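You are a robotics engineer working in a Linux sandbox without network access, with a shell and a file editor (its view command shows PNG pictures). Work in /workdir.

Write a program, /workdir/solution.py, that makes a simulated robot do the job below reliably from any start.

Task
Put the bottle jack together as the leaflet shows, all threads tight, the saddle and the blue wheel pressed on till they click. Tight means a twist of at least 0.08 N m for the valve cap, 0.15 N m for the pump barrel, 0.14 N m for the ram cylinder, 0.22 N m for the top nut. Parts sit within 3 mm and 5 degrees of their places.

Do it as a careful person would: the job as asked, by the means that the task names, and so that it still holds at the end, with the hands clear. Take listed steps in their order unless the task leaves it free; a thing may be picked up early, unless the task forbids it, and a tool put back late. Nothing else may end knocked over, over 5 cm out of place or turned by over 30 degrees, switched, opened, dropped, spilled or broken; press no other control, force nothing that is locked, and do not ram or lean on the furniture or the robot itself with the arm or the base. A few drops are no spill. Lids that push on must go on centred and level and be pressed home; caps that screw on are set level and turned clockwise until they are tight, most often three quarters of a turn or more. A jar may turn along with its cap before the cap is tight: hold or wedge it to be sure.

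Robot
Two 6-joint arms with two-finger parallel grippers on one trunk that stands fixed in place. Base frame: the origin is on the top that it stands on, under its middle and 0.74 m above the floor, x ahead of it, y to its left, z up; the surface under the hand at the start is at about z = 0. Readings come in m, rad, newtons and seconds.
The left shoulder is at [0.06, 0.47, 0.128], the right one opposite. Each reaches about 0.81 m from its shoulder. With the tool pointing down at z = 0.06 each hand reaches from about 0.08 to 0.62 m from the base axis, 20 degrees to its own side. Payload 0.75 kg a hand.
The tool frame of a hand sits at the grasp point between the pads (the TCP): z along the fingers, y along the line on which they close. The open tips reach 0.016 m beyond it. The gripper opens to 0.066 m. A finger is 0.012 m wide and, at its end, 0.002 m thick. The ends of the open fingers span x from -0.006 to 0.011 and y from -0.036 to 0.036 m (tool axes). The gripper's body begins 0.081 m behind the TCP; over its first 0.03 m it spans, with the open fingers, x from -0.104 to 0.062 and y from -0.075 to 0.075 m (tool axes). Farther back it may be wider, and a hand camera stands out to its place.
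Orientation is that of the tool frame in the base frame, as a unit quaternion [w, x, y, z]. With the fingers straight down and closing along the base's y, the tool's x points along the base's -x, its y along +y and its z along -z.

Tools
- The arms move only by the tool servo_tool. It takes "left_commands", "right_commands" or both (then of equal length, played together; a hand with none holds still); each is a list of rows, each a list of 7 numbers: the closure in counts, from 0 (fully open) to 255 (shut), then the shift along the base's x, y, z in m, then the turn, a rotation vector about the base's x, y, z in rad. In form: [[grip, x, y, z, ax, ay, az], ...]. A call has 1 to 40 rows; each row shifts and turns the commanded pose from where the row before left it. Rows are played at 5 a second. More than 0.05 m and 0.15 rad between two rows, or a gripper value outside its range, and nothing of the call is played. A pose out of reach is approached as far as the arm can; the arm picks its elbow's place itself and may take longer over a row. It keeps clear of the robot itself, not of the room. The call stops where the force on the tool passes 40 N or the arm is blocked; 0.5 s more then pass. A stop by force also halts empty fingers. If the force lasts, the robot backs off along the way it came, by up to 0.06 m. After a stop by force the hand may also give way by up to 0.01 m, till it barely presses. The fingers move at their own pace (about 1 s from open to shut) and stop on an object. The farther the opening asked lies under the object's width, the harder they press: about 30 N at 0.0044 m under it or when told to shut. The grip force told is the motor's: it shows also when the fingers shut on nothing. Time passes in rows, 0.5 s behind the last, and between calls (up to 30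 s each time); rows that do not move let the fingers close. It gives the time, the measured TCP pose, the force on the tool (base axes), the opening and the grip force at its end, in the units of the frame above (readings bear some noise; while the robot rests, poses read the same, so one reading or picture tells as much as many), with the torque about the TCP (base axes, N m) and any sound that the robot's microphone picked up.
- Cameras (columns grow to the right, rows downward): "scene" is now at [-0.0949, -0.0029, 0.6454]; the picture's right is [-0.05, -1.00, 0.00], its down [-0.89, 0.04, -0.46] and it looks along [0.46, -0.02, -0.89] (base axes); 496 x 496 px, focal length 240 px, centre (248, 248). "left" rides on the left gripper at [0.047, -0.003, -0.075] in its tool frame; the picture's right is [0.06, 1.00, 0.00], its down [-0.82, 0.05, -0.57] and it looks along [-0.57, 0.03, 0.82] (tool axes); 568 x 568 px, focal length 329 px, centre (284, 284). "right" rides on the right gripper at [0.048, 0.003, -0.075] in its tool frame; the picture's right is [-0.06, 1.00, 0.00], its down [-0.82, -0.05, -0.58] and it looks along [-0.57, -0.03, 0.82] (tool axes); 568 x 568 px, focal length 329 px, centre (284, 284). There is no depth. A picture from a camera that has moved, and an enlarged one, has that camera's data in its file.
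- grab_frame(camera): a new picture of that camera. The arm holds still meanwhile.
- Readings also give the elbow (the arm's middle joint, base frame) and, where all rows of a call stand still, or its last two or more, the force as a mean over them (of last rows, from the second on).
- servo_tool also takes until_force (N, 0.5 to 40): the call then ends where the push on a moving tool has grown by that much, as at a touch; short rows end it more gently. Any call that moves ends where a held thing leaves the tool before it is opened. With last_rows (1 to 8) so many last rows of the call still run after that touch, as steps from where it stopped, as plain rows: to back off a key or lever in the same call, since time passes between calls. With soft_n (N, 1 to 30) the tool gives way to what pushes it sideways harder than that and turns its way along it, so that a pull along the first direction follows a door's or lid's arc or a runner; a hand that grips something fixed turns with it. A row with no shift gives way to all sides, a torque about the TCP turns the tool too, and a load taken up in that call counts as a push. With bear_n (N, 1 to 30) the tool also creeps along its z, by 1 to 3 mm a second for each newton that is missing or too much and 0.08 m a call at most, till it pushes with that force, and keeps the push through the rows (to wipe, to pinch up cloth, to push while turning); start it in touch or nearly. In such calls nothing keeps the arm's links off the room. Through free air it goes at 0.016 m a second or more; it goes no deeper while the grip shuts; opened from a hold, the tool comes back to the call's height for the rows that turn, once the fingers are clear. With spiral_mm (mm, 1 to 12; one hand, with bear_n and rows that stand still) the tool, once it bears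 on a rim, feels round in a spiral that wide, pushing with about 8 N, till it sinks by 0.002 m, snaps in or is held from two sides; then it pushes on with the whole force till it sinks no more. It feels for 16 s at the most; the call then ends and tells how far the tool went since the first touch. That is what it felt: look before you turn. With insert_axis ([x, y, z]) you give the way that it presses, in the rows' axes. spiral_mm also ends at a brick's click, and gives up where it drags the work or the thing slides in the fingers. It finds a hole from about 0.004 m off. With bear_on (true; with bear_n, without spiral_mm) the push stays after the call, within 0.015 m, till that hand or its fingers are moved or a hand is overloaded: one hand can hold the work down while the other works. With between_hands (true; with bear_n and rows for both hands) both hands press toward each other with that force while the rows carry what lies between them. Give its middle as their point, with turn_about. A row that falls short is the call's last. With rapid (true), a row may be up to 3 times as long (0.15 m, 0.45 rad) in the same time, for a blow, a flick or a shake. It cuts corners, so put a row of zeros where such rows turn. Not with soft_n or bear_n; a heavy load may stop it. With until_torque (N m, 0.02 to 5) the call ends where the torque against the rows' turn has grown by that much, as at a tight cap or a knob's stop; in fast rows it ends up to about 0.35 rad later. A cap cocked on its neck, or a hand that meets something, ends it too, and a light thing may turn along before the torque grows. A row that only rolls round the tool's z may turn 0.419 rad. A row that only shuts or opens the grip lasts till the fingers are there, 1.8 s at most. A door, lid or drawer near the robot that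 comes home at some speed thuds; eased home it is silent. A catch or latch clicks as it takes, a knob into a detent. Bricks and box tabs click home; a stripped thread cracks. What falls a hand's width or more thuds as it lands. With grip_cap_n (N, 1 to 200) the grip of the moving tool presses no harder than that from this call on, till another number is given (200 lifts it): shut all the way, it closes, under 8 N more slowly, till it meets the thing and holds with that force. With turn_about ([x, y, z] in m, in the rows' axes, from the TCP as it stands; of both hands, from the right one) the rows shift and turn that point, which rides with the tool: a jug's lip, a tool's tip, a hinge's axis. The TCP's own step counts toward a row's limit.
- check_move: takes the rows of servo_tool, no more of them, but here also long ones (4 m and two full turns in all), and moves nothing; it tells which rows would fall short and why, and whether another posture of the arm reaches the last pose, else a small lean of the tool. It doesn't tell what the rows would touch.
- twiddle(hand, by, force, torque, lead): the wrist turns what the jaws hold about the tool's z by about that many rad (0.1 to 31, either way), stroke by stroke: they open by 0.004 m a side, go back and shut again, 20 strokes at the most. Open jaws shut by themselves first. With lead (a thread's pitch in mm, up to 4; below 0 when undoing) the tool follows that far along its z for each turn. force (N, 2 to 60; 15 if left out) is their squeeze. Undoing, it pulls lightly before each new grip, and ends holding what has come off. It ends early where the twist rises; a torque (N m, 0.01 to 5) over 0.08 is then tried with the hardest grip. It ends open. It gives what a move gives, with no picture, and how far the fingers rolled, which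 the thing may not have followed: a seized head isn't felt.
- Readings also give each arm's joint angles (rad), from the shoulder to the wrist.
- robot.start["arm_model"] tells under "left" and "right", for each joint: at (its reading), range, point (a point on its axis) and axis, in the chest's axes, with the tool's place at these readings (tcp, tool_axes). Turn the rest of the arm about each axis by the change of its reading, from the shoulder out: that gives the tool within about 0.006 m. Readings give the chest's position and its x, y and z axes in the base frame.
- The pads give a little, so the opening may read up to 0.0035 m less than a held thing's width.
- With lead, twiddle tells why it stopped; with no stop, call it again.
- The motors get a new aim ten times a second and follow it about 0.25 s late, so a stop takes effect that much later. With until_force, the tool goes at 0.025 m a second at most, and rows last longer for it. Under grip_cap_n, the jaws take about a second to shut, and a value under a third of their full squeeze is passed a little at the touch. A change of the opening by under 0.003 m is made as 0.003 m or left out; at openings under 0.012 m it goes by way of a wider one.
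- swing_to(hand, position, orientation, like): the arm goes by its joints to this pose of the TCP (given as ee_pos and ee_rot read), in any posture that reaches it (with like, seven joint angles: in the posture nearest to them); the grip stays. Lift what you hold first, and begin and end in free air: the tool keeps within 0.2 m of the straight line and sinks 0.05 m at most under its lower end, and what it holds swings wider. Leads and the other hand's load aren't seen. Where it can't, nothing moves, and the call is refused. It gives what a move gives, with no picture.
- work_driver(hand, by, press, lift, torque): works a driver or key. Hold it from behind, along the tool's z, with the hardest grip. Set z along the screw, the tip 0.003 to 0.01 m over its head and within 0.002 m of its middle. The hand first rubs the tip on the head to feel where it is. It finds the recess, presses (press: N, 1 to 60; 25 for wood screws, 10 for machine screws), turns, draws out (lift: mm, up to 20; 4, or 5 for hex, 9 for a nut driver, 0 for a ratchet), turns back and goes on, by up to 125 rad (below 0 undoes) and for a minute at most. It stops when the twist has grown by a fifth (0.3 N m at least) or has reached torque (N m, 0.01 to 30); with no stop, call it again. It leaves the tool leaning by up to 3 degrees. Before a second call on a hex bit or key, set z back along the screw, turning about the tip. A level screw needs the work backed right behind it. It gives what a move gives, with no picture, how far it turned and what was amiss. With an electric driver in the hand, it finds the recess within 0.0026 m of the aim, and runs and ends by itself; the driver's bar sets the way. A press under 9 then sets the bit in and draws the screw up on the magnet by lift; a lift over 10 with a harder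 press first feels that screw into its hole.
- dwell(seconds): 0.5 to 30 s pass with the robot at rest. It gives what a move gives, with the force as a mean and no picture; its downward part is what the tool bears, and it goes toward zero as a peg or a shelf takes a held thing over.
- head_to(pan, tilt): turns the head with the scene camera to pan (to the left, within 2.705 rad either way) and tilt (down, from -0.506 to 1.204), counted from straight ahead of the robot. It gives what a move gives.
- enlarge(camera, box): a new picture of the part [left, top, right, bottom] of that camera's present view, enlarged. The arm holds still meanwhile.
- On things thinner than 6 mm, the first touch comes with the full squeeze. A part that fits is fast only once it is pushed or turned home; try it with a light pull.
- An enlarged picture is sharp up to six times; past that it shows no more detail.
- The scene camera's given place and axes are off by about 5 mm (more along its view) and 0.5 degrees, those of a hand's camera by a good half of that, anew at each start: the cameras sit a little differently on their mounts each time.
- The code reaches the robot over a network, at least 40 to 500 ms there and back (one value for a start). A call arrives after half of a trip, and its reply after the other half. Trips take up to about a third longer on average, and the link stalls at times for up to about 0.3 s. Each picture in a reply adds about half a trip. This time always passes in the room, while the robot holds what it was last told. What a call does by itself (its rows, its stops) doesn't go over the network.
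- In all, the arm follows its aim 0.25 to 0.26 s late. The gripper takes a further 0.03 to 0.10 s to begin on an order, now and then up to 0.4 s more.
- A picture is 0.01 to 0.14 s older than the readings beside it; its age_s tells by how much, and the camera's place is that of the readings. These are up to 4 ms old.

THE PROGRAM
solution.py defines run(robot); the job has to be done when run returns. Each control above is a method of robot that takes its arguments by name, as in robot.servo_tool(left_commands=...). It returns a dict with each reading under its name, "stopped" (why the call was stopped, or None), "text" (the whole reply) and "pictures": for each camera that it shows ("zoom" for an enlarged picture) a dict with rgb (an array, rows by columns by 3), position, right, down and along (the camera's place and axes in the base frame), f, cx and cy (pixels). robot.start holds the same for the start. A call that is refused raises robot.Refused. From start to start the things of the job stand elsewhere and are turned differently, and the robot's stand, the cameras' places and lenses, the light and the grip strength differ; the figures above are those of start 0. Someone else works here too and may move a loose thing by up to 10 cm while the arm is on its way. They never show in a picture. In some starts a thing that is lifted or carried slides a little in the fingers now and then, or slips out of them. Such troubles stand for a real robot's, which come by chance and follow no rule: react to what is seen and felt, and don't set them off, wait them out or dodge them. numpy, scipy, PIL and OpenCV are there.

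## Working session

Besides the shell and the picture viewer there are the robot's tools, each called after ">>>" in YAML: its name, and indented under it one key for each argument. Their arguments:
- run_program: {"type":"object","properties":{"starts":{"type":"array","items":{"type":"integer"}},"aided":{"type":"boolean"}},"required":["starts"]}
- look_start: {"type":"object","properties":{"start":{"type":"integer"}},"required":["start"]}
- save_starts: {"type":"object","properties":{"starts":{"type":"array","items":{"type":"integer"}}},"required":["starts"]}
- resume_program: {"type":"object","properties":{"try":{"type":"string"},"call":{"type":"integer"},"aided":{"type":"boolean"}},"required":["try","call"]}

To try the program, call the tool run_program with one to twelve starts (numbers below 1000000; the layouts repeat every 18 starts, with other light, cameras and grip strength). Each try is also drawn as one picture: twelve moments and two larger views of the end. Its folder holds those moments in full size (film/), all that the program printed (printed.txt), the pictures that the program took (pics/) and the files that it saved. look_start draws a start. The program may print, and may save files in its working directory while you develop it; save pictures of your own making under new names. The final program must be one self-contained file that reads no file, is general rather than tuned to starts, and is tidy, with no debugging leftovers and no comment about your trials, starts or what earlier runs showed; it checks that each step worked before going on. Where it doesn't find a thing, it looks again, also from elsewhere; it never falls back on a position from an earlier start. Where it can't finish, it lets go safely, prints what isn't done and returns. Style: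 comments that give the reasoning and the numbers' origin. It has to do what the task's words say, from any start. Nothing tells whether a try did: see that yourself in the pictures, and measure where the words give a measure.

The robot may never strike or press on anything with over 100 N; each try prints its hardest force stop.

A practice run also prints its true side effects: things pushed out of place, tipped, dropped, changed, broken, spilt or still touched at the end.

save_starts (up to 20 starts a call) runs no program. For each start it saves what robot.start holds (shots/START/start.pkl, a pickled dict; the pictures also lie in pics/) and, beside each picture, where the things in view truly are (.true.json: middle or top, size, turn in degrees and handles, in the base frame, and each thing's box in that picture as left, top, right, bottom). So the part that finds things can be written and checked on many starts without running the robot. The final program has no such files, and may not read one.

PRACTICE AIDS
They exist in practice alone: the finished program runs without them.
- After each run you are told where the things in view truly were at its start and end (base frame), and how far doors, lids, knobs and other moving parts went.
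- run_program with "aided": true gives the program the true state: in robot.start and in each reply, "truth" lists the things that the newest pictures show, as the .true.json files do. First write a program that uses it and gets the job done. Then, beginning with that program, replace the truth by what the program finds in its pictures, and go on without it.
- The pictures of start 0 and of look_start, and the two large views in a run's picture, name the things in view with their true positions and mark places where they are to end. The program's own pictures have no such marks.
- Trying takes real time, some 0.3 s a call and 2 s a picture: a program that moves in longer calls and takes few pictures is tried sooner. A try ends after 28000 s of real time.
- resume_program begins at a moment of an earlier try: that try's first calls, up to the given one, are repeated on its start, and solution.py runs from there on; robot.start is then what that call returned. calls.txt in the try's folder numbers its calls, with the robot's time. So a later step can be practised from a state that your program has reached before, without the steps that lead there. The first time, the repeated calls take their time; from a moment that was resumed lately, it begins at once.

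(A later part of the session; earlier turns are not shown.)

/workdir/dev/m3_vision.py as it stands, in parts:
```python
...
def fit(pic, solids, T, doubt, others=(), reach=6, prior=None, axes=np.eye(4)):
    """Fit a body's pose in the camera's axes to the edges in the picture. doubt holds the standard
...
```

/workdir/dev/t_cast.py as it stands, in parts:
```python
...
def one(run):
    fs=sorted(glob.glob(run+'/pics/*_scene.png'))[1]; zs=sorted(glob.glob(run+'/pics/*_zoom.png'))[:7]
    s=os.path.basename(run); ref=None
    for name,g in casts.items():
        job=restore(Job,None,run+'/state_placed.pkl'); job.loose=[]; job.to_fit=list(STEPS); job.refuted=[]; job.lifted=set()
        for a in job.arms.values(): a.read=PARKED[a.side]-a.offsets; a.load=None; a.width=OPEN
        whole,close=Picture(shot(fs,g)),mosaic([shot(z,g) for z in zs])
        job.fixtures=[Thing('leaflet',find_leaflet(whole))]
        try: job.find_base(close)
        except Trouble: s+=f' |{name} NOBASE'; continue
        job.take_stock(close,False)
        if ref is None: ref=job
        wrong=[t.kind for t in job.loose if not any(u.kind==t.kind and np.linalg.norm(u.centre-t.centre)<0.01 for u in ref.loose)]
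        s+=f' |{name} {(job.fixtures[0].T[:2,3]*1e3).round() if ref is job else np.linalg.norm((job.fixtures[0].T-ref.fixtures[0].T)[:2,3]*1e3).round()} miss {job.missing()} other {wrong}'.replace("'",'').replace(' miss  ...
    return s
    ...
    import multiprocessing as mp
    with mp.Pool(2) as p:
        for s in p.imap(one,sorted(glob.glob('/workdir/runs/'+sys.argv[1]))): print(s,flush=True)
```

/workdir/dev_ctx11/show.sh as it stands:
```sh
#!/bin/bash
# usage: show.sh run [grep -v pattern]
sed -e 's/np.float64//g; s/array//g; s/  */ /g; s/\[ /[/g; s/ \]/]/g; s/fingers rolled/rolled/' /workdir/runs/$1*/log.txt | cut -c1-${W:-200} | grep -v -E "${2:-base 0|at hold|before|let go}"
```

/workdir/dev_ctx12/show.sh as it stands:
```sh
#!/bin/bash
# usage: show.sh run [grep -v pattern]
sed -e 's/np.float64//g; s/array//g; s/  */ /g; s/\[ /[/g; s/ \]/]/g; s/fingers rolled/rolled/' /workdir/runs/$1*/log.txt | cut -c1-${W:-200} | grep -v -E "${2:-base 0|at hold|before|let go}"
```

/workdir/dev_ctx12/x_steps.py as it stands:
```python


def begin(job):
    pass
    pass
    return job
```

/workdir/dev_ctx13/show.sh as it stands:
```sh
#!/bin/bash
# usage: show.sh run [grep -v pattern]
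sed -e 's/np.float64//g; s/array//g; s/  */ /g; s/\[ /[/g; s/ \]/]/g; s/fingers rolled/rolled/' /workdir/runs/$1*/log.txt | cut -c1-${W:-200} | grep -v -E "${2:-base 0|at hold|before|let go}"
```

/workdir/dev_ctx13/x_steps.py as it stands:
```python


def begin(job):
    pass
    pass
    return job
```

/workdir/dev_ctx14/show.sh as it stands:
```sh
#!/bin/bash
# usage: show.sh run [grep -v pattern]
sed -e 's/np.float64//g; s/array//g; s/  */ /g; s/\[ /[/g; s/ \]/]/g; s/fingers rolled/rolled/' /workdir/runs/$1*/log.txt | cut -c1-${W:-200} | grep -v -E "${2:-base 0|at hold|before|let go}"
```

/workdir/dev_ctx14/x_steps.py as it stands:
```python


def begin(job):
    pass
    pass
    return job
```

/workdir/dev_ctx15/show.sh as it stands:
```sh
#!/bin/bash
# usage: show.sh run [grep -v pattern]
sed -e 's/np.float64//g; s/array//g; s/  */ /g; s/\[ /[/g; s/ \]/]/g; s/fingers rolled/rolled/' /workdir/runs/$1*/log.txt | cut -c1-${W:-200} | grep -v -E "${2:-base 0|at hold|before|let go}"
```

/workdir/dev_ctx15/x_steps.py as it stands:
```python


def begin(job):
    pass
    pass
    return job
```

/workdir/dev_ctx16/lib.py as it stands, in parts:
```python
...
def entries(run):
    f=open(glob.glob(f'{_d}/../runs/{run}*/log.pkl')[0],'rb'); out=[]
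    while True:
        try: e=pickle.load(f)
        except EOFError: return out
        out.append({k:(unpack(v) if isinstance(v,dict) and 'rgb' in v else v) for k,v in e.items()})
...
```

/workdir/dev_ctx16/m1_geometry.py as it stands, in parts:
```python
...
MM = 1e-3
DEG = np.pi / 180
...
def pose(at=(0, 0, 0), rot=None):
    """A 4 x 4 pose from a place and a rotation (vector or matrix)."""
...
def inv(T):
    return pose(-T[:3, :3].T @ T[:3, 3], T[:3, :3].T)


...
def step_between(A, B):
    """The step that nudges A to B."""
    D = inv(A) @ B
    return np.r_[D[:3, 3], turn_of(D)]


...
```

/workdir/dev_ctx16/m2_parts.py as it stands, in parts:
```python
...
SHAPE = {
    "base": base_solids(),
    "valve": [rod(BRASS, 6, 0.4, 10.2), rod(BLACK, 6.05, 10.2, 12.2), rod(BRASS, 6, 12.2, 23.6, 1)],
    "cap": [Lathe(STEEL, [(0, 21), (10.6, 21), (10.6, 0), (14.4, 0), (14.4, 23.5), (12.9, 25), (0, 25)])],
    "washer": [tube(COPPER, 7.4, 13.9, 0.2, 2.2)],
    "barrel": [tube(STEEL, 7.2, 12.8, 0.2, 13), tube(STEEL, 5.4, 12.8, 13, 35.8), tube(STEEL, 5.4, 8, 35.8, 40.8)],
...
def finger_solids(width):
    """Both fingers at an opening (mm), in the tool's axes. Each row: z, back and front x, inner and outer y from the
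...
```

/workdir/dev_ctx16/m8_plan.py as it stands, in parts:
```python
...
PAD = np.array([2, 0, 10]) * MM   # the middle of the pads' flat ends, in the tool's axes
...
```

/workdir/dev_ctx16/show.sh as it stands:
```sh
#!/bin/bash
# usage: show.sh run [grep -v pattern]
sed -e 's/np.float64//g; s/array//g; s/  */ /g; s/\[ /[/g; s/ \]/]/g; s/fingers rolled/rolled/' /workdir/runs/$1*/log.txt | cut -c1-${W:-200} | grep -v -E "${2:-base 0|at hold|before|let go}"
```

```bash
cd /workdir/dev; grep -n "TROUBLE" /workdir/runs/054_start145/log.txt | cut -c1-120; W=170 ./show.sh 054_start145 "base 0|at hold|before|advance|unsuited|stock" | awk -F'[][]' '$2>0' | grep -n "seal" | head -40
```

```text
183:[399] TROUBLE the washer has tipped on its stud
473:[1171] TROUBLE the base is not where it was
516:[1243] TROUBLE the ram does not go in
652:[1579] TROUBLE the seal slipped out of the fingers
739:[1758] TROUBLE the seal is not on its seat
823:[1933] TROUBLE the seal is not on its seat
935:[2167] TROUBLE the seal is not on its seat
986:[2290] TROUBLE the seal is not on its seat
1066:[2470] TROUBLE the seal is not on its seat
1145:[2644] TROUBLE the seal is not on its seat
1230:[2814] TROUBLE the seal is not on its seat
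1314:[2997] TROUBLE the seal is not on its seat
226:[807] plan seal 0.634 left tilts [0, 0] to [191.75 -51.03 18.] cam [-0.97 0.26] hold Hold(station=4, lean=0.0, aside=-24.6, cant=0, rise=0)
227:[812] refind seal 0.939 [2.87 -1.28 0.] -4.886
229:[826] seal in hand 0.754 4.300 [0.85 -0.02 1.68 -0.2 -1.26 -2.37]
230:[829] seal in hand 0.706 4.300 [-0.02 -0.04 0.15 -0.85 -0.37 0.01]
231:[837] seal in hand 0.696 4.300 [-0.01 -0.09 0.1 -0.36 0.69 -0.02]
238:[849] seal in hand 0.501 10.300 [0.07 0.3 0.09 13.94 -7.39 -1.46]
239:[854] seated seal 0.157 0.543 [1.65 1.2 11.65] 1.330
240:[854] reach over seal 0.111 right [-1. -0.]
259:[899] seated seal 0.581 0.701 [-0.15 0.63 1.92] 7.896
260:[899] reach over seal 0.111 right [-1. -0.]
278:[945] seated seal 0.590 0.709 [-0.12 0.53 2.04] 7.552
406:[1361] plan seal 1.071 left tilts [38, 38] to [188.73 -44.24 109.] cam [0.71 0.71] hold Hold(station=(3.5244139796887386), lean=0, aside=(25.400359917923357), cant=0.6632
407:[1364] refind seal 0.872 [4.18 0.56 0.] -4.627
409:[1382] seal in hand 0.285 4.100 [0.34 -1.06 0.28 -3.52 -4.72 0.39]
410:[1385] seal in hand 0.273 4.100 [-0.05 -0.4 0.31 -8.77 14.83 -2.03]
413:[1399] seal in hand 0.467 9.600 [0.41 0.52 0.31 -9.81 4.35 -3.17]
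414:[1402] plan seal 1.071 left tilts [38, 38] to [188.73 -44.24 109.] cam [0.71 0.71] hold Hold(station=(3.5244139796887386), lean=0, aside=(25.400359917923357), cant=0.6632
415:[1405] refind seal 0.914 [-2.61 4.58 0.] -4.717
417:[1414] seal in hand 0.792 5.500 [0.76 0.63 3.84 15.51 -5.79 6.86]
418:[1417] seal in hand 0.809 5.300 [-0.09 0.16 0.4 0.79 -0.47 0.25]
421:[1426] seal in hand 0.472 10.300 [0.21 -0.34 0.53 -9.39 5.62 1.17]
422:[1429] plan seal 1.007 left tilts [38, 38] to [188.73 -44.24 109.] cam [0.71 0.71] hold Hold(station=(3.5244139796887386), lean=0, aside=(25.400359917923357), cant=0.6632
423:[1432] refind seal 0.903 [-0.59 2.16 0.] -4.649
425:[1444] seal in hand 0.259 4.800 [-0.05 -0.43 0.34 8.8 -1.23 0.59]
426:[1447] seal in hand 0.308 4.800 [-0.59 -0.24 -0.37 21.62 -2.29 -0.72]
429:[1456] seal in hand 0.477 10.800 [-0.09 0.57 0.22 -20.19 -6.17 0.14]
430:[1459] plan seal 0.999 left tilts [38, 38] to [188.73 -44.24 109.] cam [0.71 0.71] hold Hold(station=(3.5244139796887386), lean=0, aside=(25.400359917923357), cant=0.6632
431:[1462] refind seal 0.907 [-2.83 0.08 0.] 4.482
433:[1474] seal in hand 0.307 3.600 [-0.1 -1.1 -0.04 4.79 0.25 -0.47]
434:[1477] seal in hand 0.258 3.600 [-0.18 0.6 -0.26 29.66 5.83 0.92]
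437:[1486] seal in hand 0.378 8.900 [-0.14 0.02 -0.09 -38.16 -0.33 -3.17]
438:[1489] plan seal 0.998 left tilts [38, 38] to [188.73 -44.24 109.] cam [0.71 0.71] hold Hold(station=(3.5244139796887386), lean=0, aside=(25.400359917923357), cant=0.6632
439:[1492] refind seal 0.909 [-2.5 -2.11 0.] 3.861
441:[1506] seal in hand 0.281 3.800 [0.3 -0.83 0.57 -1.65 6.23 0.54]
442:[1509] seal in hand 0.286 3.800 [0.08 0.56 -0.11 0.77 2.01 -1.26]
445:[1518] seal in hand 0.406 9.600 [-0.21 0.19 -0. -17.76 1.11 -0.18]
446:[1521] plan seal 1.068 left tilts [38, 38] to [188.73 -44.24 109.] cam [0.71 0.71] hold Hold(station=(3.5244139796887386), lean=0, aside=(25.400359917923357), cant=0.6632
447:[1524] refind seal 0.919 [-3.06 2.43 0.] 4.008
449:[1538] seal in hand 0.304 3.600 [-0.51 -0.53 -0.43 -6.7 2.02 -3.27]
450:[1541] seal in hand 0.298 3.600 [-0.2 -0.11 0.57 38.09 0.4 -0.77]
```

```bash
cd /workdir/dev; export OMP_NUM_THREADS=1; sed -i 's/job.loose=\[\]; job.to_fit/job.loose=[]; job.base.fitted=[]; job.to_fit/; s/mp.Pool(2)/mp.Pool(1)/' t_cast.py; (python3 t_cast.py '054_*' > /tmp/cast.txt 2>&1 &) ; cat v.py; W=200 ./show.sh 054_start145 "base 0|before|advance|unsuited" | awk -F'[][]' '$2>=1361 && $2<=1640' | cut -c1-210 | grep -v "^\[1[45][0-9][0-9]\] \(plan\|refind\)" | head -90
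```

```text
"""usage: v.py run call[,call...] [size]  -> /tmp/a.png with overlays"""
from lib import *
def fitted(n): return SHAPE['base']+[s for e in STEPS[:len(STEPS)-n] for s in e.solids]
def draw(e,over=True):
    pic=e['pic']; w=e['text'].split()[0]; B=[]
    if w=='refind': B=[(SHAPE[e['kind']],inv(pic.T)@e['T'])]
    if w=='load': B=[(SHAPE[e['kind']],inv(e['mount'])@e['seen'])]
    if w=='base': B=[(fitted(e['n']),e['Tc'])]
    if w=='seated': B=[(SHAPE[e['kind']],e['Tc']),(fitted(e['n']),e['base'])]
    if w=='stock': B=[(SHAPE[k],inv(pic.T)@T) for k,T,_ in e['things']]
    oth=[(finger_solids(round(e['width']/MM)),inv(e['mount']))] if 'mount' in e else []
    return overlay(pic,B if over else [],others=oth)
if __name__=='__main__':
    E=entries(sys.argv[1]); size=int(sys.argv[3]) if len(sys.argv)>3 else 400; ims=[]; lab=[]
    for c in sys.argv[2].split(','):
        raw=c.endswith('r'); c=c.rstrip('r'); w=c.lstrip('0123456789'); n=int(c[:len(c)-len(w)])
        e=[e for e in E if e['call']==n and 'pic' in e and e['text'].startswith(w)][-1]
        ims.append(cv2.resize(draw(e,not raw),(size,size),interpolation=cv2.INTER_AREA)); lab.append('%d %s'%(n,e['text'][:26]))
    sheet(ims,min(len(ims),max(1,1300//size)),labels=lab)
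[1361] seated tank 0.596 0.596 [-0.22 0.01 0.48] 0.737
[1361] saved 9 wall 2992 cpu 170 clock 2010
[1361] plan seal 1.071 left tilts [38, 38] to [188.73 -44.24 109.] cam [0.71 0.71] hold Hold(station=(3.5244139796887386), lean=0, aside=(25.400359917923357), cant=0.6632251157578453, rise=0)
[1364] refind seal 0.872 [4.18 0.56 0.] -4.627
[1376] at hold [0.97 0.17 0.99 2.32 3.42 0.25]
[1377] gripped 4.100 [0.82 1.08 0.72 -4.18 2.07 0.54]
[1382] seal in hand 0.285 4.100 [0.34 -1.06 0.28 -3.52 -4.72 0.39]
[1385] seal in hand 0.273 4.100 [-0.05 -0.4 0.31 -8.77 14.83 -2.03]
[1393] put left -0.2 side [1.69 -0.92 0.] tilt [0.05 -0.29 -0.05] F [-0.55 0.77 2.15] w 3.8 
[1395] let go [427.7 275.2 27.7] [-0.63 0.65 7.31]
[1399] seal in hand 0.467 9.600 [0.41 0.52 0.31 -9.81 4.35 -3.17]
[1408] at hold [-0.08 -0.22 -0.55 -1.5 0.62 6.63]
[1409] gripped 5.500 [-0.13 0.21 0.53 0.44 0.44 6.86]
[1414] seal in hand 0.792 5.500 [0.76 0.63 3.84 15.51 -5.79 6.86]
[1417] seal in hand 0.809 5.300 [-0.09 0.16 0.4 0.79 -0.47 0.25]
[1420] put left -3.1 side [0.31 -0.09 0.] tilt [0.03 -0.05 -0.3] F [0.63 -0.12 2.16] w 5.3 
[1422] let go [431.74 279.74 28.31] [0.16 -0.08 0.82]
[1426] seal in hand 0.472 10.300 [0.21 -0.34 0.53 -9.39 5.62 1.17]
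[1438] at hold [-0.06 0.4 -0.19 0.23 1.09 -5.11]
[1439] gripped 4.800 [-0.77 0.8 0.21 -2.61 -5.12 -4.96]
[1444] seal in hand 0.259 4.800 [-0.05 -0.43 0.34 8.8 -1.23 0.59]
[1447] seal in hand 0.308 4.800 [-0.59 -0.24 -0.37 21.62 -2.29 -0.72]
[1451] put left -1.4 side [0.8 -0.48 0.] tilt [0.24 -0.11 0.1] F [-1.12 0.2 1.95] w 4.8 
[1452] let go [424.31 283.43 23.82] [-1.42 0.37 1.62]
[1456] seal in hand 0.477 10.800 [-0.09 0.57 0.22 -20.19 -6.17 0.14]
[1468] at hold [0.41 0.21 -0.05 -1.89 1.51 0.55]
[1469] gripped 3.600 [0.59 -0.03 -0. -1.89 1.49 0.56]
[1474] seal in hand 0.307 3.600 [-0.1 -1.1 -0.04 4.79 0.25 -0.47]
[1477] seal in hand 0.258 3.600 [-0.18 0.6 -0.26 29.66 5.83 0.92]
[1481] put left -2.0 side [0.46 -0.52 0.] tilt [0.22 0.06 0.07] F [-1.68 0.45 1.78] w 3.6 
[1482] let go [427.03 282.66 24.99] [-0.16 0.11 1.45]
[1486] seal in hand 0.378 8.900 [-0.14 0.02 -0.09 -38.16 -0.33 -3.17]
[1500] at hold [-0.12 0.41 0.48 0.58 0.07 0.1]
[1501] gripped 3.800 [-0.48 0.52 0.16 3.14 -2.37 -1.2]
[1506] seal in hand 0.281 3.800 [0.3 -0.83 0.57 -1.65 6.23 0.54]
[1509] seal in hand 0.286 3.800 [0.08 0.56 -0.11 0.77 2.01 -1.26]
[1513] put left -3.0 side [-0.26 -0.54 0.] tilt [0.12 0.26 0.15] F [-2.45 0.65 1.63] w 3.8 
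[1514] let go [423.06 280.08 22.69] [-1.48 0.24 1.81]
[1518] seal in hand 0.406 9.600 [-0.21 0.19 -0. -17.76 1.11 -0.18]
[1532] at hold [0.58 -0.86 -0.45 2.36 1.73 -1.43]
[1533] gripped 3.600 [0.33 -0.59 -0.43 -0.2 1.61 -1.28]
[1538] seal in hand 0.304 3.600 [-0.51 -0.53 -0.43 -6.7 2.02 -3.27]
[1541] seal in hand 0.298 3.600 [-0.2 -0.11 0.57 38.09 0.4 -0.77]
[1546] put left -1.3 side [0.16 -0.94 0.] tilt [0.05 -0.53 0.49] F [1.54 0.37 2.22] w 3.6 
[1548] let go [424.86 280.31 26.44] [0.48 -0.08 1.91]
[1552] seal in hand 0.397 8.900 [0.01 -0.96 0.01 -43.99 0.98 -0.79]
[1567] at hold [0.95 0.35 0.87 0.02 3.83 -3.04]
[1568] gripped 5.500 [0.99 0.12 0.93 0.01 3.8 -3.03]
[1573] seal in hand 0.423 5.500 [-0.19 0.6 0.21 7.93 -4.58 -2.26]
[1576] seal in hand 0.339 5.500 [0.15 0.38 0.05 39.52 -1.05 0.76]
[1579] TROUBLE the seal slipped out of the fingers
[1579] saved trouble1579 wall 3285 cpu 212 clock 2263
[1579] let go [416.51 279.29 25.64] [-4.01 0.62 1.91]
[1591] refresh True []
[1591] stock ['seal']
[1598] stock ['seal']
[1601] stock ['seal']
[1604] stock ['seal']
[1607] stock ['seal']
[1610] stock ['seal']
[1613] stock ['seal']
[1617] stock ['seal']
[1620] stock ['seal']
[1623] stock ['seal']
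[1626] stock ['seal']
[1629] stock ['seal']
[1632] stock ['seal']
[1632] saved placed wall 3384 cpu 219 clock 2340
[1635] seated seal 0.327 0.418 [-3.43 -2.63 5.98] 13.501
[1638] seated seal 0.278 0.362 [4.04 4.38 3.55] 14.070
[1638] reach over seal 0.037 right [-0.71 0.71]
```

```bash
cd /workdir/dev; export OMP_NUM_THREADS=1; python3 v.py 054_start145 1364r,1382r,1385r,1414r,1444r,1474r,1506r,1573r,1576r,1591r,1598r,1601r 325; grep -n "FLUSH\b" m2*.py m8*.py | head; grep -n "def ring_holds\|def holds_of\|cant" m8*.py | head -30
```

```text
m8_plan.py:16:FLUSH = 7   # the place at which a ring is taken from the bare table: the fingertips are level with its underside
m8_plan.py:104:             for rank, station in enumerate([FLUSH] if flush else HOLDS[kind][1]) for aside in ((WALL, -WALL) if kind == "seal" else (0,))]
31:Hold = collections.namedtuple("Hold", "station lean aside cant rise", defaults=(0, 0, 0, 0))
89:    return on_axis @ pose(Y * hold.aside * MM, X * hold.cant) @ pose(-PAD)
105:    # A canted hand has the middle of the wall 1.3 mm beyond that of its pads, so that the tips stand out little.
266:    a seal also on its rack, as a canted hand can't take it from the table."""
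```

View /tmp/a.png

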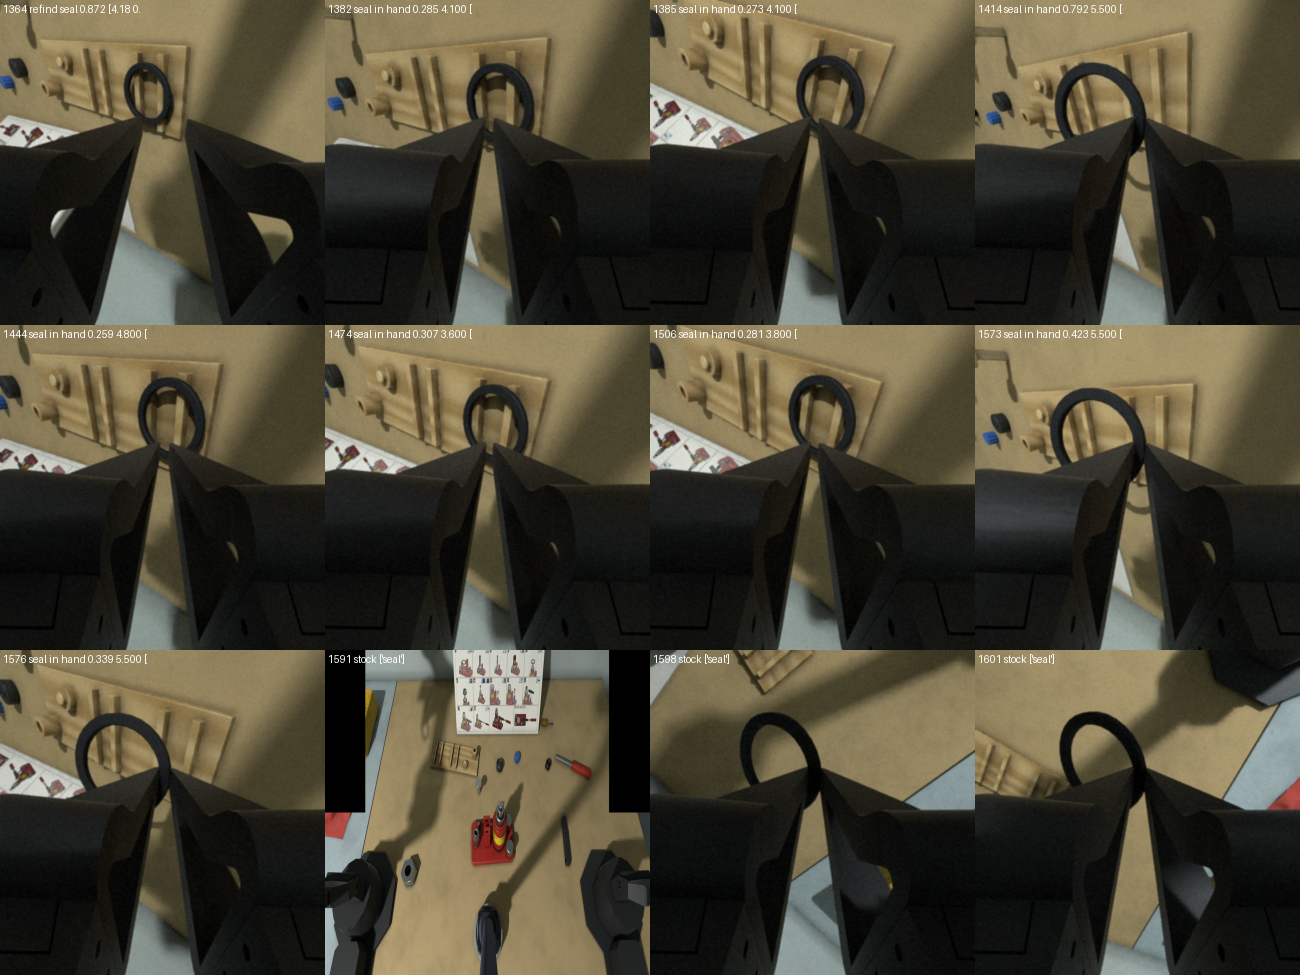

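```bash
cd /workdir/dev; cat x_steps.py | head -60; grep -n -A1 "^\[157[6-9]\]\|^\[158[01]\]" /workdir/runs/054_start145/replies.txt | cut -c1-420; sed -n 14,135p m8*.py
```

```text
def begin(job):
    push_in, count, luck = Job.push_in, collections.Counter(), np.random.default_rng(int(abs(job.arms["left"].mount[0, 3]) * 1e8)).random(4)
    log("luck", luck)
    def hooked(self, arm, seat, tool):
        count[seat.kind] += 1
        if seat.kind == "washer" and count["washer"] == 1 and luck[0] < 0.7:
            self.wriggle(arm, shifted(tool, tool[:3, 0] * 0.0035 * np.sign(luck[1] - 0.5)), 0.002, np.ones(2))
            self.bear(arm, -Z, 6, 2)
            log("RESULT tipped", truth_of(self, "washer"))
            if luck[2] < 0.45:
                self.withdraw(arm, seat); self.set_down(arm)
            raise Trouble("forced")
        if seat.kind == "washer":
            log("RESULT before", truth_of(self, "washer"))
        if seat.kind == "pin" and count["pin"] <= 2 and luck[3] < 0.4:
            raise Trouble("forced")
        return push_in(self, arm, seat, tool)
    Job.push_in = hooked
    return job
2994:[1576] grab_frame {'camera': 'left'}
2995:[1577] servo_tool {'left_commands': 5}
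2996-    clock: 2260.4 | left_ee_pos: [0.4164, 0.2829, 0.0577] | left_force: [0.9, 0.2, 2.1] | left_moment: [0.01, 0.14, -0.18] | left_width: 0.0055 | left_grasp_force: 7.0
2997:[1578] servo_tool {'left_commands': 1}
2998-    clock: 2261.2 | left_ee_pos: [0.4165, 0.2841, 0.0394] | left_force: [-4.1, 0.5, 2.2] | left_moment: [0.0, 0.07, -0.14] | left_width: 0.0055 | left_grasp_force: 6.5
2999:[1579] servo_tool {'left_commands': 7, 'bear_n': 2, 'insert_axis': [-0.0, -0.0, -1.0]}
3000-    clock: 2263.1 | left_ee_pos: [0.4183, 0.2843, 0.0362] | left_force: [0.5, -0.7, 0.0] | left_mean force: [-4.01, 0.62, 1.91] | left_moment: [0.04, -0.05, 0.02] | left_width: 0.0062 | left_grasp_force: 5.8 | stopped in row 7 (left hand): the held thing left the tool; the commanded pose is now the measured one
3001:[1580] servo_tool {'left_commands': 1}
3002-    clock: 2264.4 | left_ee_pos: [0.4178, 0.2878, 0.0382] | left_force: [3.1, -0.9, -2.7] | left_moment: [0.02, -0.09, 0.13] | left_width: 0.006 | left_grasp_force: 8.5
3003:[1581] servo_tool {'left_commands': 1}
3004-    clock: 2265.2 | left_ee_pos: [0.4176, 0.2914, 0.0435] | left_force: [0.7, -0.3, -3.9] | left_moment: [0.02, -0.08, 0.12] | left_width: 0.006 | left_grasp_force: 8.9
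}
RINGS = ("washer", "seal")
FLUSH = 7   # the place at which a ring is taken from the bare table: the fingertips are level with its underside
# The twist that the task asks for in N m, and the thread's pitch in mm.
SCREWED = {"cap": (0.08, 1.5), "barrel": (0.15, 1.5), "cylinder": (0.14, 2), "nut": (0.22, 2)}
# Weight in N and height of its middle in mm, of the parts heavy enough to swivel between the fingers.
HEAVY = {"cylinder": (3.3, 57), "ram": (4.1, 70), "tank": (3.2, 45), "nut": (2.3, 12), "lever": (2.0, 50), "handle": (1.6, 85)}
WALL = 24.6   # a seal squashes in a grip across it, so it is taken by its wall, this many mm from its middle
# A hand that leans outward by more than a finger's back slopes, 26 degrees, gets down beside the cylinder. It has the
# wall, 4 mm wide and 5 high, by two corners then, and the nearer it squeezes along their diagonal the less the wall rolls.
CANT = 38 * DEG
CLICKED = ("wheel", "saddle")
FRAIL = ("washer", "spring", "lever")   # these swivel in the fingers, unfelt, if they are pushed onto a rim with over 4 N
SHORT = ("cap", "nut", "wheel", "saddle", "spring")
# A hold: the place on the part's axis and the hand's lean about the line on which the fingers close; for a seal,
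# how far off its axis the pads are and how the hand leans outward from there; for a part
# that lies too low for the fingertips, how far over its axis the pads' middle is.
Hold = collections.namedtuple("Hold", "station lean aside cant rise", defaults=(0, 0, 0, 0))
# Lines of sight over the part of a hand's picture that the fingers leave free.
SIGHTS = unit([(x, y, 1) for x in np.linspace(-0.75, 0.75, 9) for y in np.linspace(-0.75, -0.05, 5)])


def opening(width):
    """How far the fingers open to leave a part. Inside a seal there is little room, but its wall must be free to tip over."""
    return min(OPEN, width + (0.006 if width < 0.0075 else 0.01))


def stroke(kind):
    """By how much the hand turns to and fro when it screws; beside the barrel the post is in the way."""
    return 0.56 if kind == "barrel" else np.pi / 3


class Seat:
    """A part's place in the base's axes. It comes from the side that way points to, and starts to
    go in depth before it; from clear before it on, the hand is free to go any way. A light push
    leaves it short of its place by the length of a thread or a catch, or, for a thin ring, by what
    the fingertips stand out."""

    def __init__(self, kind, at, depth, clear=0, short=0, axis=Z, way=None, stand_off=0):
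        self.kind, self.T = kind, pose(np.array(at) * MM, swing(Z, axis))
        self.entry = shifted(self.T, axis * stand_off * MM)
        self.depth, self.clear, self.short = depth * MM, max(depth, clear) * MM, short * MM
        self.way = axis if way is None else way
        self.solids = [solid.placed(self.T) for solid in SHAPE[kind]]


# The leaflet's steps 2 to 17.
STEPS = [
    *(Seat("valve", (*port, PLATE), 13.7) for port in PORTS),
    *(Seat("cap", (*port, 23.5), 8.2, 18, short=4.5) for port in PORTS),
    Seat("washer", (*STUD, PLATE), 12.8, short=5),
    Seat("barrel", (*STUD, 20.3), 10.5, short=4.5),
    Seat("seal", (*RING, PLATE), 15, short=15),
    Seat("cylinder", (*RING, PLATE), 11.2, short=6),
    Seat("ram", (*RING, PLATE), 115),
    Seat("tank", (*RING, 23), 30, 141),
    Seat("seal", (*RING, 109), 4.5, 55.5, short=4.5),
    Seat("nut", (*RING, 114.5), 18.5, 50, short=8),
    Seat("wheel", (*WHEEL_STUD, 22.3), 10.4, short=3),
    Seat("saddle", (*RING, 154.5), 9.5, short=3),
    Seat("spring", (*STUD, 56), 5),
    Seat("plunger", (*STUD, 40.5), 20.5, 36),
    Seat("lever", (14, 0, PIVOT[2]), 17.5, axis=X, way=Z, stand_off=3.5),
    Seat("pin", (PIVOT[0], 19.5, PIVOT[2]), 34, axis=-Y),
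    Seat("handle", (83, 0, PIVOT[2]), 38, axis=X),
]


def drawn_back(tool, by):
    return nudged(tool, [0, 0, -by, 0, 0, 0])


def hold_on(hold, roll=0):
    """The tool's pose in a part's axes. With no lean it comes from the part's far end."""
    on_axis = pose((0, 0, hold.station * MM), turn(Z * roll) @ DOWN) @ pose(-X * np.sign(hold.lean) * hold.rise * MM, Y * hold.lean)
    return on_axis @ pose(Y * hold.aside * MM, X * hold.cant) @ pose(-PAD)


def rolls(kind, seated):
    """The turns about its axis at which a part can be held. Only square to the post can the hand work the barrel."""
    return np.arange(0, FULL, HALF if kind == "lever" or kind == "barrel" and seated else FULL / 6 if kind == "nut" else 15 * DEG)


def ways_to_hold(kind, T):
    """The holds on a part that lies at T, each with what it costs to take a lesser place on the part."""
    flush = kind in RINGS and T[2, 3] < 0.01
    rise = 3.5 if kind == "valve" and abs(T[2, 2]) < 0.5 else 0
    # To turn a short part over, the hand has to lean less to the side of its bracket than to that of its camera.
    between_steps = [side * lean for side in (1, -1) for lean in (37.5, 52.5, 127.5, 142.5) if kind in SHORT]
    holds = [(Hold(station, lean * DEG, aside, rise=rise), 0.2 * rank) for lean in sorted([*range(-165, 181, 15), *between_steps], key=abs)
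             for rank, station in enumerate([FLUSH] if flush else HOLDS[kind][1]) for aside in ((WALL, -WALL) if kind == "seal" else (0,))]
    # A canted hand has the middle of the wall 1.3 mm beyond that of its pads, so that the tips stand out little.
    return holds + [(Hold(2.5 + 1.3 * np.cos(CANT), 0, side * (WALL + 1.3 * np.sin(CANT)), side * CANT), 0)
                    for side in (1, -1) if kind == "seal" and not flush]


class Site:
    """A pose at which a part lies, or is to be set, and how well each arm can hold it there."""

    def __init__(self, rooms, kind, T, seat=None, base=None):
        self.rooms, self.kind, self.T, self.seat, self.base = rooms, kind, T, seat, base
        self.width = HOLDS[kind][0] * MM
        self.known = {}

    def stations(self, tool):
        """The poses that the tool passes, from the hold on outward."""
        if self.seat is not None:
            out = self.base.T[:3, :3] @ self.seat.way
            last = 0 if self.kind in SCREWED or self.kind in CLICKED else self.seat.short
            way = [shifted(tool, out * d) for d in (last, self.seat.depth, self.seat.clear + 0.02)]
            return way + [drawn_back(way[0], 0.045)]
        return [tool, drawn_back(tool, 0.03), drawn_back(tool, 0.07), shifted(tool, Z * 0.04)]

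    def strain(self, arm, tool):
        """How awkward that pose of the tool is for the arm, and its joint angles on the way out."""
        tilt = np.arccos(np.clip(-tool[2, 2], -1, 1))
        askew = abs(tool[2, 1]) > 0.1 and self.kind != "seal"
        if askew or tilt > 70 * DEG or (self.seat and self.kind in SCREWED and tilt > 5 * DEG):
            return np.inf, None
        way = np.array([arm.joints(T) for T in self.stations(tool)])
        if self.seat and self.kind in SCREWED:
            way = np.vstack([way, way[0] + np.outer([-0.5, 0.5], np.eye(6)[5]) * stroke(self.kind)])
```

```bash
cd /workdir/runs; cat /tmp/cast.txt; for r in 04[3-9]_* 05*_*; do [ -f $r/log.txt ] && grep -A12 "plan seal.*cant=-\?0\.[1-9]" $r/log.txt | grep -E "plan seal|gripped|seal in hand" | sed -e 's/np.float64//g; s/  */ /g' | awk -v r=$r '/plan seal/{if(s)print s; split($0,a,"cant="); s=r" "$5" "substr($7,2)" c"substr(a[2],1,5); n=0} /gripped/{s=s" w"$3} /in hand/{if(n++==0) s=s" sh"$5" tw"$10$11} END{if(s)print s}'; done | cut -c1-100 | tail -60
```

```text
045_start100 left 30, c-0.52 w5.900
045_start101 left 30, c0.523 w5.700
045_start101 left 30, c0.523 w5.000
045_start102 left 30, c0.523 w5.000
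045_start104 left 30, c0.523 w5.700
045_start106 left 30, c0.523 w5.300
045_start91 left 30, c0.523 w4.900
045_start93 left 30, c-0.52
045_start93 left 30, c0.523 w5.700
045_start94 left 30, c-0.52 w3.100
045_start95 left 30, c0.523 w0.000
045_start98 left 30, c0.523 w5.300
050_start108 left 38, c0.663 w5.500 sh0.859 tw-0.980.14
050_start110 left 38, c0.663 w4.600 sh0.728 tw2.1133.98
050_start110 left 38, c0.663 w5.300 sh0.591 tw-0.869.67
050_start111 left 38, c0.663 w5.800 sh0.812 tw1.459.62
050_start112 left 38, c0.663 w5.200 sh0.814 tw0.871.53
050_start113 left 38, c0.663 w5.400 sh0.822 tw0.92-0.39
050_start116 left 38, c0.663 w4.000 sh0.829 tw1.4737.49
050_start116 left 38, c0.663 w4.600
050_start116 left 38, c0.663 w6.100 sh0.837 tw1.2712.89
050_start116 left 38, c0.663 w5.900 sh0.819 tw1.8613.57
050_start116 left 38, c0.663 w4.600 sh0.803 tw1.3526.75
050_start116 left 38, c0.663 w5.400 sh0.823 tw5.060.54
050_start117 left 38, c0.663 w6.100 sh0.801 tw0.270.03
050_start120 left 38, c0.663 w5.800 sh0.824 tw2.289.46
050_start121 left 38, c0.663 w6.100 sh0.791 tw1.5817.47
050_start121 left 38, c0.663 w6.100 sh0.609 tw12.54-1.02
050_start121 left 38, c0.663 w6.100 sh0.614 tw8.09-1.36
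050_start122 left 38, c0.663 w5.500 sh0.804 tw0.230.48
050_start123 left 38, c0.663 w5.000 sh0.806 tw1.1215.
050_start123 left 38, c0.663 w6.200 sh0.823 tw0.71-0.79
050_start124 left 38, c0.663 w5.100 sh0.660 tw3.2916.02
050_start124 left 38, c0.663 w6.300 sh0.722 tw2.983.78
054_start131 left 38, c0.663 w4.400 sh0.464 tw27.151.11
054_start131 left 38, c0.663 w6.100 sh0.387 tw4.512.78
054_start131 left 38, c0.663 w6.100 sh0.826 tw0.610.53
054_start132 left 38, c-0.66 w5.900 sh0.846 tw0.01-1.3
054_start133 left 38, c0.663 w5.400 sh0.778 tw0.850.88
054_start136 left 38, c0.663 w4.300 sh0.690 tw3.6223.55
054_start136 left 38, c0.663 w6.000 sh0.608 tw-0.3410.01
054_start137 left 38, c0.663 w6.100 sh0.814 tw0.115.14
054_start139 left 38, c0.663 w5.500 sh0.841 tw0.5418.03
054_start139 left 38, c0.663 w5.800 sh0.808 tw-0.181.07
054_start141 left 38, c0.663 w4.400 sh0.810 tw2.1934.44
054_start141 left 38, c0.663 w5.500 sh0.810 tw2.9221.8
054_start141 left 38, c0.663 w3.400 sh0.829 tw1.7638.08
054_start141 left 38, c0.663 w5.500 sh0.824 tw11.92-2.51
054_start141 left 38, c0.663 w5.200 sh0.812 tw5.02-1.21
054_start142 left 38, c0.663 w5.900 sh0.831 tw0.190.91
054_start143 left 38, c0.663 w5.600 sh0.817 tw0.390.59
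054_start144 left 38, c0.663 w5.000 sh0.825 tw0.581.68
054_start145 left 38, c0.663 w4.100 sh0.285 tw0.28-3.52
054_start145 left 38, c0.663 w5.500 sh0.792 tw3.8415.51
054_start145 left 38, c0.663 w4.800 sh0.259 tw8.8-1.23
054_start145 left 38, c0.663 w3.600 sh0.307 tw4.790.25
054_start145 left 38, c0.663 w3.800 sh0.281 tw0.57-1.65
054_start145 left 38, c0.663 w3.600 sh0.304 tw-6.72.02
054_start145 left 38, c0.663 w5.500 sh0.423 tw7.93-4.58
```

```bash
cd /workdir/dev; export OMP_NUM_THREADS=1; sed -n 70,130p m3*.py; cat > /tmp/t.py <<'E'
from lib import *
for run in sorted(glob.glob('/workdir/runs/05[04]_*')):
    run=os.path.basename(run)
    E=entries(run); ref=None
    for e in E:
        w=e['text'].split()
        if w[:2]==['refind','seal']: ref=e
        elif w[:3]==['seal','in','hand'] and ref is not None:
            pic=ref['pic']; T0=inv(pic.T)@ref['T']; oth=[(finger_solids(round(ref['width']/MM)),inv(ref['mount']))]
            T=T0
            for reach in (5,3):
                T,share,_=fit(pic,SHAPE['seal'],T,[4*MM]*3+[0.5*DEG]*3,oth,reach,T0)
            d=(ref['mount']@T-ref['mount']@T0)[:3,3]*1e3
            cant=abs((pic.T@inv(ref['mount']))[2,1])>0.3
            dd=step_between(pose(PAD),e['seen']@inv(e['held'])@pose(PAD))*([1e3]*3+[1/DEG]*3)
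            print(run[4:],'cant' if cant else '    ','free',d,'%.2f'%share,'world dz %.1f'%((pic.T@T-ref['T'])[2,3]*1e3),'| w %.1f'%(e['width']*1e3),w[3],dd[:4])
            ref=None
E
python3 - < /tmp/t.py; cat /tmp/cast.txt
```

```text
    """How much of an edge there is at each step across the outline, within reach pixels.
    Shadows change brightness but hardly the hue, so a change of hue counts more."""
    steps = np.arange(-reach - 1, reach + 2)
    across = at[:, None] + steps[:, None] * outline.normal[:, None]
    along = (outline.normal[:, ::-1] * [1, -1])[:, None]
    rgb = sum(pic.colours(across + k * along) for k in (-1.2, 0, 1.2)) / 3
    change = (rgb[:, 2:] - rgb[:, :-2]) / 2
    mean = cv2.blur(rgb, (7, 1))[:, 1:-1]
    level = np.linalg.norm(mean, axis=2) + 25
    bright = np.sum(change * unit(mean), axis=2)
    hue = change - bright[..., None] * unit(mean)
    strength = np.sqrt(bright ** 2 + 6 * np.sum(hue ** 2, axis=2)) / level
    # Where red paint meets anything else, the redness must change the right way.
    sign = (outline.sides[:, 1] == RED).astype(float) - (outline.sides[:, 0] == RED)
    redder = 4 * (hue[..., 0] - hue[..., 1]) * sign[:, None] / level
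    return np.where(sign[:, None] != 0, np.clip(np.minimum(strength, redder), 0, None), strength)


def nearest_edges(strength, spread):
    """For each row the offset of the best edge, favouring near ones, and how sure it is."""
    reach = strength.shape[1] // 2
    left, mid, right = strength[:, :-2], strength[:, 1:-1], strength[:, 2:]
    steps = np.arange(1 - reach, reach)
    sure = mid / (mid + 0.04)
    merit = np.where((mid > left) & (mid >= right), sure * np.exp(-0.5 * (steps / spread) ** 2), 0)
    k = np.arange(len(mid)), merit.argmax(axis=1)
    fine = 0.5 * (left[k] - right[k]) / np.minimum(left[k] - 2 * mid[k] + right[k], -1e-9)
    return steps[k[1]] + np.clip(fine, -0.5, 0.5), np.where(merit[k] > 0, sure[k], 0) ** 2


def fit(pic, solids, T, doubt, others=(), reach=6, prior=None, axes=np.eye(4)):
    """Fit a body's pose in the camera's axes to the edges in the picture. doubt holds the standard
    deviations of its prior pose along and about axes, a frame given in its own. Gives the pose, the
    share of the outline that lies on edges, and the 6 x 6 information that the picture gave."""
    prior = T if prior is None else prior
    change = step_map(axes)
    stiff = change.T @ np.diag(1 / np.square(doubt)) @ change
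    info, share = np.zeros((6, 6)), 0.0
    for n, spread in enumerate(np.geomspace(max(reach / 2, 1.5), 1.5, 6)):
        if n % 3 == 0:
            outline = Outline(pic, solids, T, others)
            if len(outline.points) < 12:
                return T, 0.0, info
        at = pic.pixels(carry(T, outline.points))
        offset, sure = nearest_edges(contrast(pic, outline, at, int(2 * spread) + 2), spread)
        goal = np.sum(at * outline.normal, axis=1) + offset
        for _ in range(3):
            seen = carry(T, outline.points)
            miss = goal - np.sum(pic.pixels(seen) * outline.normal, axis=1)
            lever = np.c_[outline.normal, -np.sum(outline.normal * seen[:, :2], axis=1) / seen[:, 2]]
            lever = (lever * pic.f / seen[:, 2:]) @ T[:3, :3]
            J = np.c_[lever, np.cross(outline.points, lever)]
            # Neighbouring points err alike, so each counts as if it were unsure by 1.3 pixels and 0.3 mm.
            unsure = 1.3 ** 2 + (0.3 * MM * pic.f / seen[:, 2]) ** 2
            w = outline.weight * sure / (1 + (miss / (0.55 * spread)) ** 2) ** 2 / unsure
            info = (J.T * w) @ J
            T = nudged(T, np.linalg.solve(info + stiff, (J.T * w) @ miss + stiff @ step_between(T, prior)))
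        share = np.sum(outline.weight * np.sqrt(sure) * (np.abs(miss) < 1.3)) / np.sum(outline.weight)
    return T, share, info


start108      free [ 0.24  0.15 -1.16] 0.78 world dz 1.2 | w 4.9 0.792 [ 0.38 -0.74 -1.91  1.56]
start108 cant free [ 0.49  0.1  -2.24] 0.79 world dz 1.7 | w 5.5 0.859 [ 0.61 -0.81 -0.98  0.14]
start110      free [ 0.12 -0.12 -0.68] 0.78 world dz 0.7 | w 4.2 0.817 [ 1.21 -0.34 -0.16 -0.58]
start110      free [ 0.12 -0.02 -0.38] 0.79 world dz 0.4 | w 4.6 0.728 [ 0.96  0.56  2.11 33.98]
start110      free [ 0.02 -0.   -0.07] 0.77 world dz 0.1 | w 5.3 0.591 [ 0.57 -0.85 -0.86  9.67]
start111      free [ 0.01 -0.01 -0.1 ] 0.80 world dz 0.1 | w 4.1 0.815 [ 1.19 -0.86  0.79 -0.72]
start111 cant free [-0.12  0.    0.61] 0.80 world dz -0.5 | w 5.8 0.812 [0.56 0.07 1.45 9.62]
start112      free [ 0.29  0.1  -0.93] 0.73 world dz 0.9 | w 4.0 0.790 [0.37 0.92 0.47 0.95]
start112      free [ 0.34 -0.01 -0.93] 0.71 world dz 0.9 | w 5.6 0.814 [0.44 0.92 0.87 1.53]
start113      free [ 0.03  0.02 -0.22] 0.76 world dz 0.2 | w 4.4 0.828 [0.8  0.78 1.21 0.72]
start113 cant free [-0.04  0.    0.23] 0.77 world dz -0.2 | w 5.4 0.822 [-0.14  0.78  1.26  0.92]
start116      free [ 0.09  0.04 -0.44] 0.76 world dz 0.4 | w 3.8 0.778 [ 1.01  0.86 -0.05  0.27]
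start116 cant free [ 0.05 -0.03 -0.26] 0.80 world dz 0.2 | w 4.3 0.829 [ 0.78  2.11  1.47 37.49]
start116      free [ 0.2   0.13 -1.06] 0.80 world dz 1.1 | w 5.2 0.845 [ 0.51  0.81 -0.22  0.41]
start116 cant free [ 0.15 -0.06 -0.75] 0.77 world dz 0.6 | w 6.1 0.837 [ 0.44  0.91  1.27 12.89]
start116 cant free [ 0.15 -0.01 -0.74] 0.77 world dz 0.6 | w 5.9 0.819 [ 0.74  0.79  1.86 13.57]
start116 cant free [ 0.12 -0.05 -0.66] 0.77 world dz 0.6 | w 4.6 0.803 [ 0.88  1.38  1.35 26.75]
start116 cant free [ 0.16 -0.02 -0.73] 0.77 world dz 0.6 | w 5.5 0.823 [0.67 0.92 1.24 5.06]
start117      free [-0.1  -0.06  0.45] 0.72 world dz -0.4 | w 4.1 0.830 [0.59 1.52 0.93 0.31]
start117 cant free [-0.07  0.    0.22] 0.79 world dz -0.2 | w 6.1 0.801 [0.17 1.42 1.55 0.27]
start120      free [-0.13  0.12  0.58] 0.73 world dz -0.6 | w 4.8 0.789 [ 0.63 -0.57  1.11 -0.6 ]
start120 cant free [-0.16  0.03  0.74] 0.78 world dz -0.6 | w 5.8 0.824 [ 0.26 -0.02  2.28  9.46]
start121      free [ 0.1   0.07 -0.43] 0.76 world dz 0.4 | w 4.1 0.776 [0.53 1.48 0.19 0.52]
start121      free [ 0.02 -0.   -0.05] 0.72 world dz 0.1 | w 6.1 0.791 [ 0.73  1.78  1.58 17.47]
start121      free [ 0.02 -0.   -0.06] 0.74 world dz 0.1 | w 6.1 0.609 [-0.23  0.09 -1.72 12.54]
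start121      free [ 0.13 -0.   -0.43] 0.74 world dz 0.4 | w 6.1 0.614 [-0.12 -0.21 -1.72  8.09]
start122      free [ 0.2   0.09 -0.84] 0.74 world dz 0.8 | w 5.2 0.753 [ 0.98 -0.83  0.42  1.15]
start122 cant free [ 0.17 -0.   -0.79] 0.73 world dz 0.6 | w 5.5 0.804 [ 0.31 -0.64  0.23  0.48]
start123      free [ 0.    0.   -0.01] 0.75 world dz 0.0 | w 3.7 0.778 [0.26 0.99 0.7  0.81]
start123      free [ 0.01  0.   -0.02] 0.74 world dz 0.0 | w 5.0 0.806 [ 0.28  1.16  1.12 15.  ]
start123      free [ 0.01 -0.   -0.04] 0.74 world dz 0.0 | w 6.2 0.823 [-0.07  0.97  1.03  0.71]
start124      free [-0.05  0.03  0.35] 0.70 world dz -0.3 | w 4.5 0.472 [ 1.39 -0.03 -1.33  4.16]
start124      free [-0.12  0.1   0.57] 0.71 world dz -0.6 | w 3.9 0.497 [1.35 0.57 1.18 3.39]
start124      free [-0.12  0.1   0.66] 0.72 world dz -0.7 | w 3.9 0.378 [ 0.13  0.27 -0.36  4.04]
start124      free [-0.12  0.11  0.63] 0.72 world dz -0.6 | w 4.5 0.764 [ 1.21 -1.42  1.43 -1.1 ]
start124 cant free [-0.4  -0.2   1.71] 0.68 world dz -1.2 | w 5.1 0.660 [ 1.14 -0.6   3.29 16.02]
start124 cant free [-0.28 -0.06  1.27] 0.71 world dz -1.0 | w 6.3 0.722 [ 0.23 -1.03  2.98  3.78]
start131      free [-0.11 -0.05  0.47] 0.77 world dz -0.5 | w 5.3 0.824 [1.54 0.17 1.49 0.15]
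start131 cant free [-0.4  -0.1   1.54] 0.77 world dz -1.2 | w 4.6 0.464 [-0.   -0.12 -0.2  27.15]
start131 cant free [-0.28 -0.06  1.13] 0.78 world dz -0.9 | w 6.1 0.387 [-0.45 -0.29  0.02  4.51]
start131 cant free [-0.12  0.    0.6 ] 0.77 world dz -0.5 | w 6.1 0.826 [0.64 0.25 2.15 0.61]
start132      free [ 0.04  0.02 -0.25] 0.76 world dz 0.3 | w 3.8 0.791 [0.24 1.38 0.39 0.98]
start132      free [ 0.08 -0.01 -0.26] 0.73 world dz 0.3 | w 5.9 0.846 [ 0.48  0.97  0.01 -1.3 ]
start133      free [ 0.09  0.04 -0.43] 0.75 world dz 0.4 | w 3.8 0.708 [ 1.59 -0.41  0.79  1.38]
start133 cant free [ 0.18  0.04 -0.9 ] 0.73 world dz 0.7 | w 5.4 0.778 [ 0.37 -0.34  0.85  0.88]
start136      free [-0.02 -0.01  0.09] 0.71 world dz -0.1 | w 4.0 0.708 [0.6  1.12 0.8  0.98]
start136 cant free [-0.07  0.01  0.3 ] 0.75 world dz -0.2 | w 4.3 0.690 [ 1.04  1.84  3.62 23.55]
start136 cant free [-0.1   0.02  0.57] 0.71 world dz -0.5 | w 6.0 0.608 [ 0.86 -0.27 -0.34 10.01]
start137      free [ 0.16 -0.08 -0.7 ] 0.75 world dz 0.7 | w 4.1 0.821 [ 0.57 -0.67  0.03 -0.96]
start137      free [ 0.25 -0.03 -0.82] 0.73 world dz 0.8 | w 6.1 0.814 [0.99 0.01 0.11 5.14]
start139      free [ 0.22  0.15 -0.98] 0.77 world dz 1.0 | w 4.2 0.799 [ 0.91  0.12 -0.12  0.7 ]
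start139 cant free [ 0.24  0.08 -1.03] 0.79 world dz 0.8 | w 5.4 0.841 [ 0.08  0.66  0.54 18.03]
start139 cant free [ 0.21  0.04 -1.09] 0.80 world dz 0.8 | w 5.8 0.808 [ 0.69  0.11 -0.18  1.07]
start141      free [ 0.17  0.08 -0.73] 0.74 world dz 0.8 | w 4.9 0.852 [0.72 1.03 0.62 0.35]
start141      free [ 0.17 -0.   -0.48] 0.76 world dz 0.5 | w 4.4 0.810 [ 0.67  2.16  2.19 34.44]
start141      free [ 0.07 -0.   -0.23] 0.68 world dz 0.2 | w 5.7 0.810 [ 0.92  1.79  2.92 21.8 ]
start141      free [ 0.03  0.   -0.1 ] 0.77 world dz 0.1 | w 3.4 0.829 [ 0.78  1.53  1.76 38.08]
start141      free [ 0.08  0.   -0.25] 0.75 world dz 0.3 | w 5.5 0.824 [-0.    1.29  1.42 11.92]
start141      free [ 0.23  0.01 -0.66] 0.75 world dz 0.7 | w 5.5 0.812 [-0.06  1.2   1.19  5.02]
start142      free [-0.01  0.01  0.04] 0.78 world dz -0.0 | w 4.2 0.825 [ 0.86 -1.73  0.45 -0.48]
start142 cant free [-0.   -0.02 -0.03] 0.80 world dz 0.0 | w 5.9 0.831 [ 0.59 -0.98  0.19  0.91]
start143      free [ 0.11 -0.13 -0.55] 0.73 world dz 0.5 | w 4.5 0.803 [ 0.52 -0.94 -0.2  -0.61]
start143 cant free [ 0.11 -0.03 -0.56] 0.77 world dz 0.5 | w 5.6 0.817 [ 0.31 -0.31  0.39  0.59]
start144      free [-0.  0. -0.] 0.76 world dz 0.0 | w 4.0 0.767 [ 0.43 -0.17  0.67  0.75]
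start144 cant free [ 0.02 -0.02 -0.17] 0.80 world dz 0.1 | w 5.0 0.825 [ 0.08 -0.26  0.58  1.68]
start145      free [-0.35  0.33  1.16] 0.71 world dz -1.2 | w 4.3 0.754 [ 0.85 -0.02  1.68 -0.2 ]
start145 cant free [-0.4  -0.09  1.44] 0.68 world dz -1.1 | w 4.1 0.285 [ 0.34 -1.06  0.28 -3.52]
start145 cant free [-0.4  -0.09  1.85] 0.76 world dz -1.4 | w 5.5 0.792 [ 0.76  0.63  3.84 15.51]
start145 cant free [-0.31 -0.13  1.63] 0.77 world dz -1.2 | w 4.8 0.259 [-0.05 -0.43  0.34  8.8 ]
start145 cant free [-0.24 -0.07  1.22] 0.77 world dz -0.9 | w 3.6 0.307 [-0.1  -1.1  -0.04  4.79]
start145 cant free [-0.37 -0.16  1.54] 0.74 world dz -1.1 | w 3.8 0.281 [ 0.3  -0.83  0.57 -1.65]
start145 cant free [-0.34 -0.13  1.49] 0.77 world dz -1.1 | w 3.6 0.304 [-0.51 -0.53 -0.43 -6.7 ]
start145 cant free [-0.38 -0.2   1.6 ] 0.72 world dz -1.1 | w 5.5 0.423 [-0.19  0.6   0.21  7.93]
054_start131 |none [480.  -8.] |warm 0.0 |cold 0.0 |dark 0.0
```

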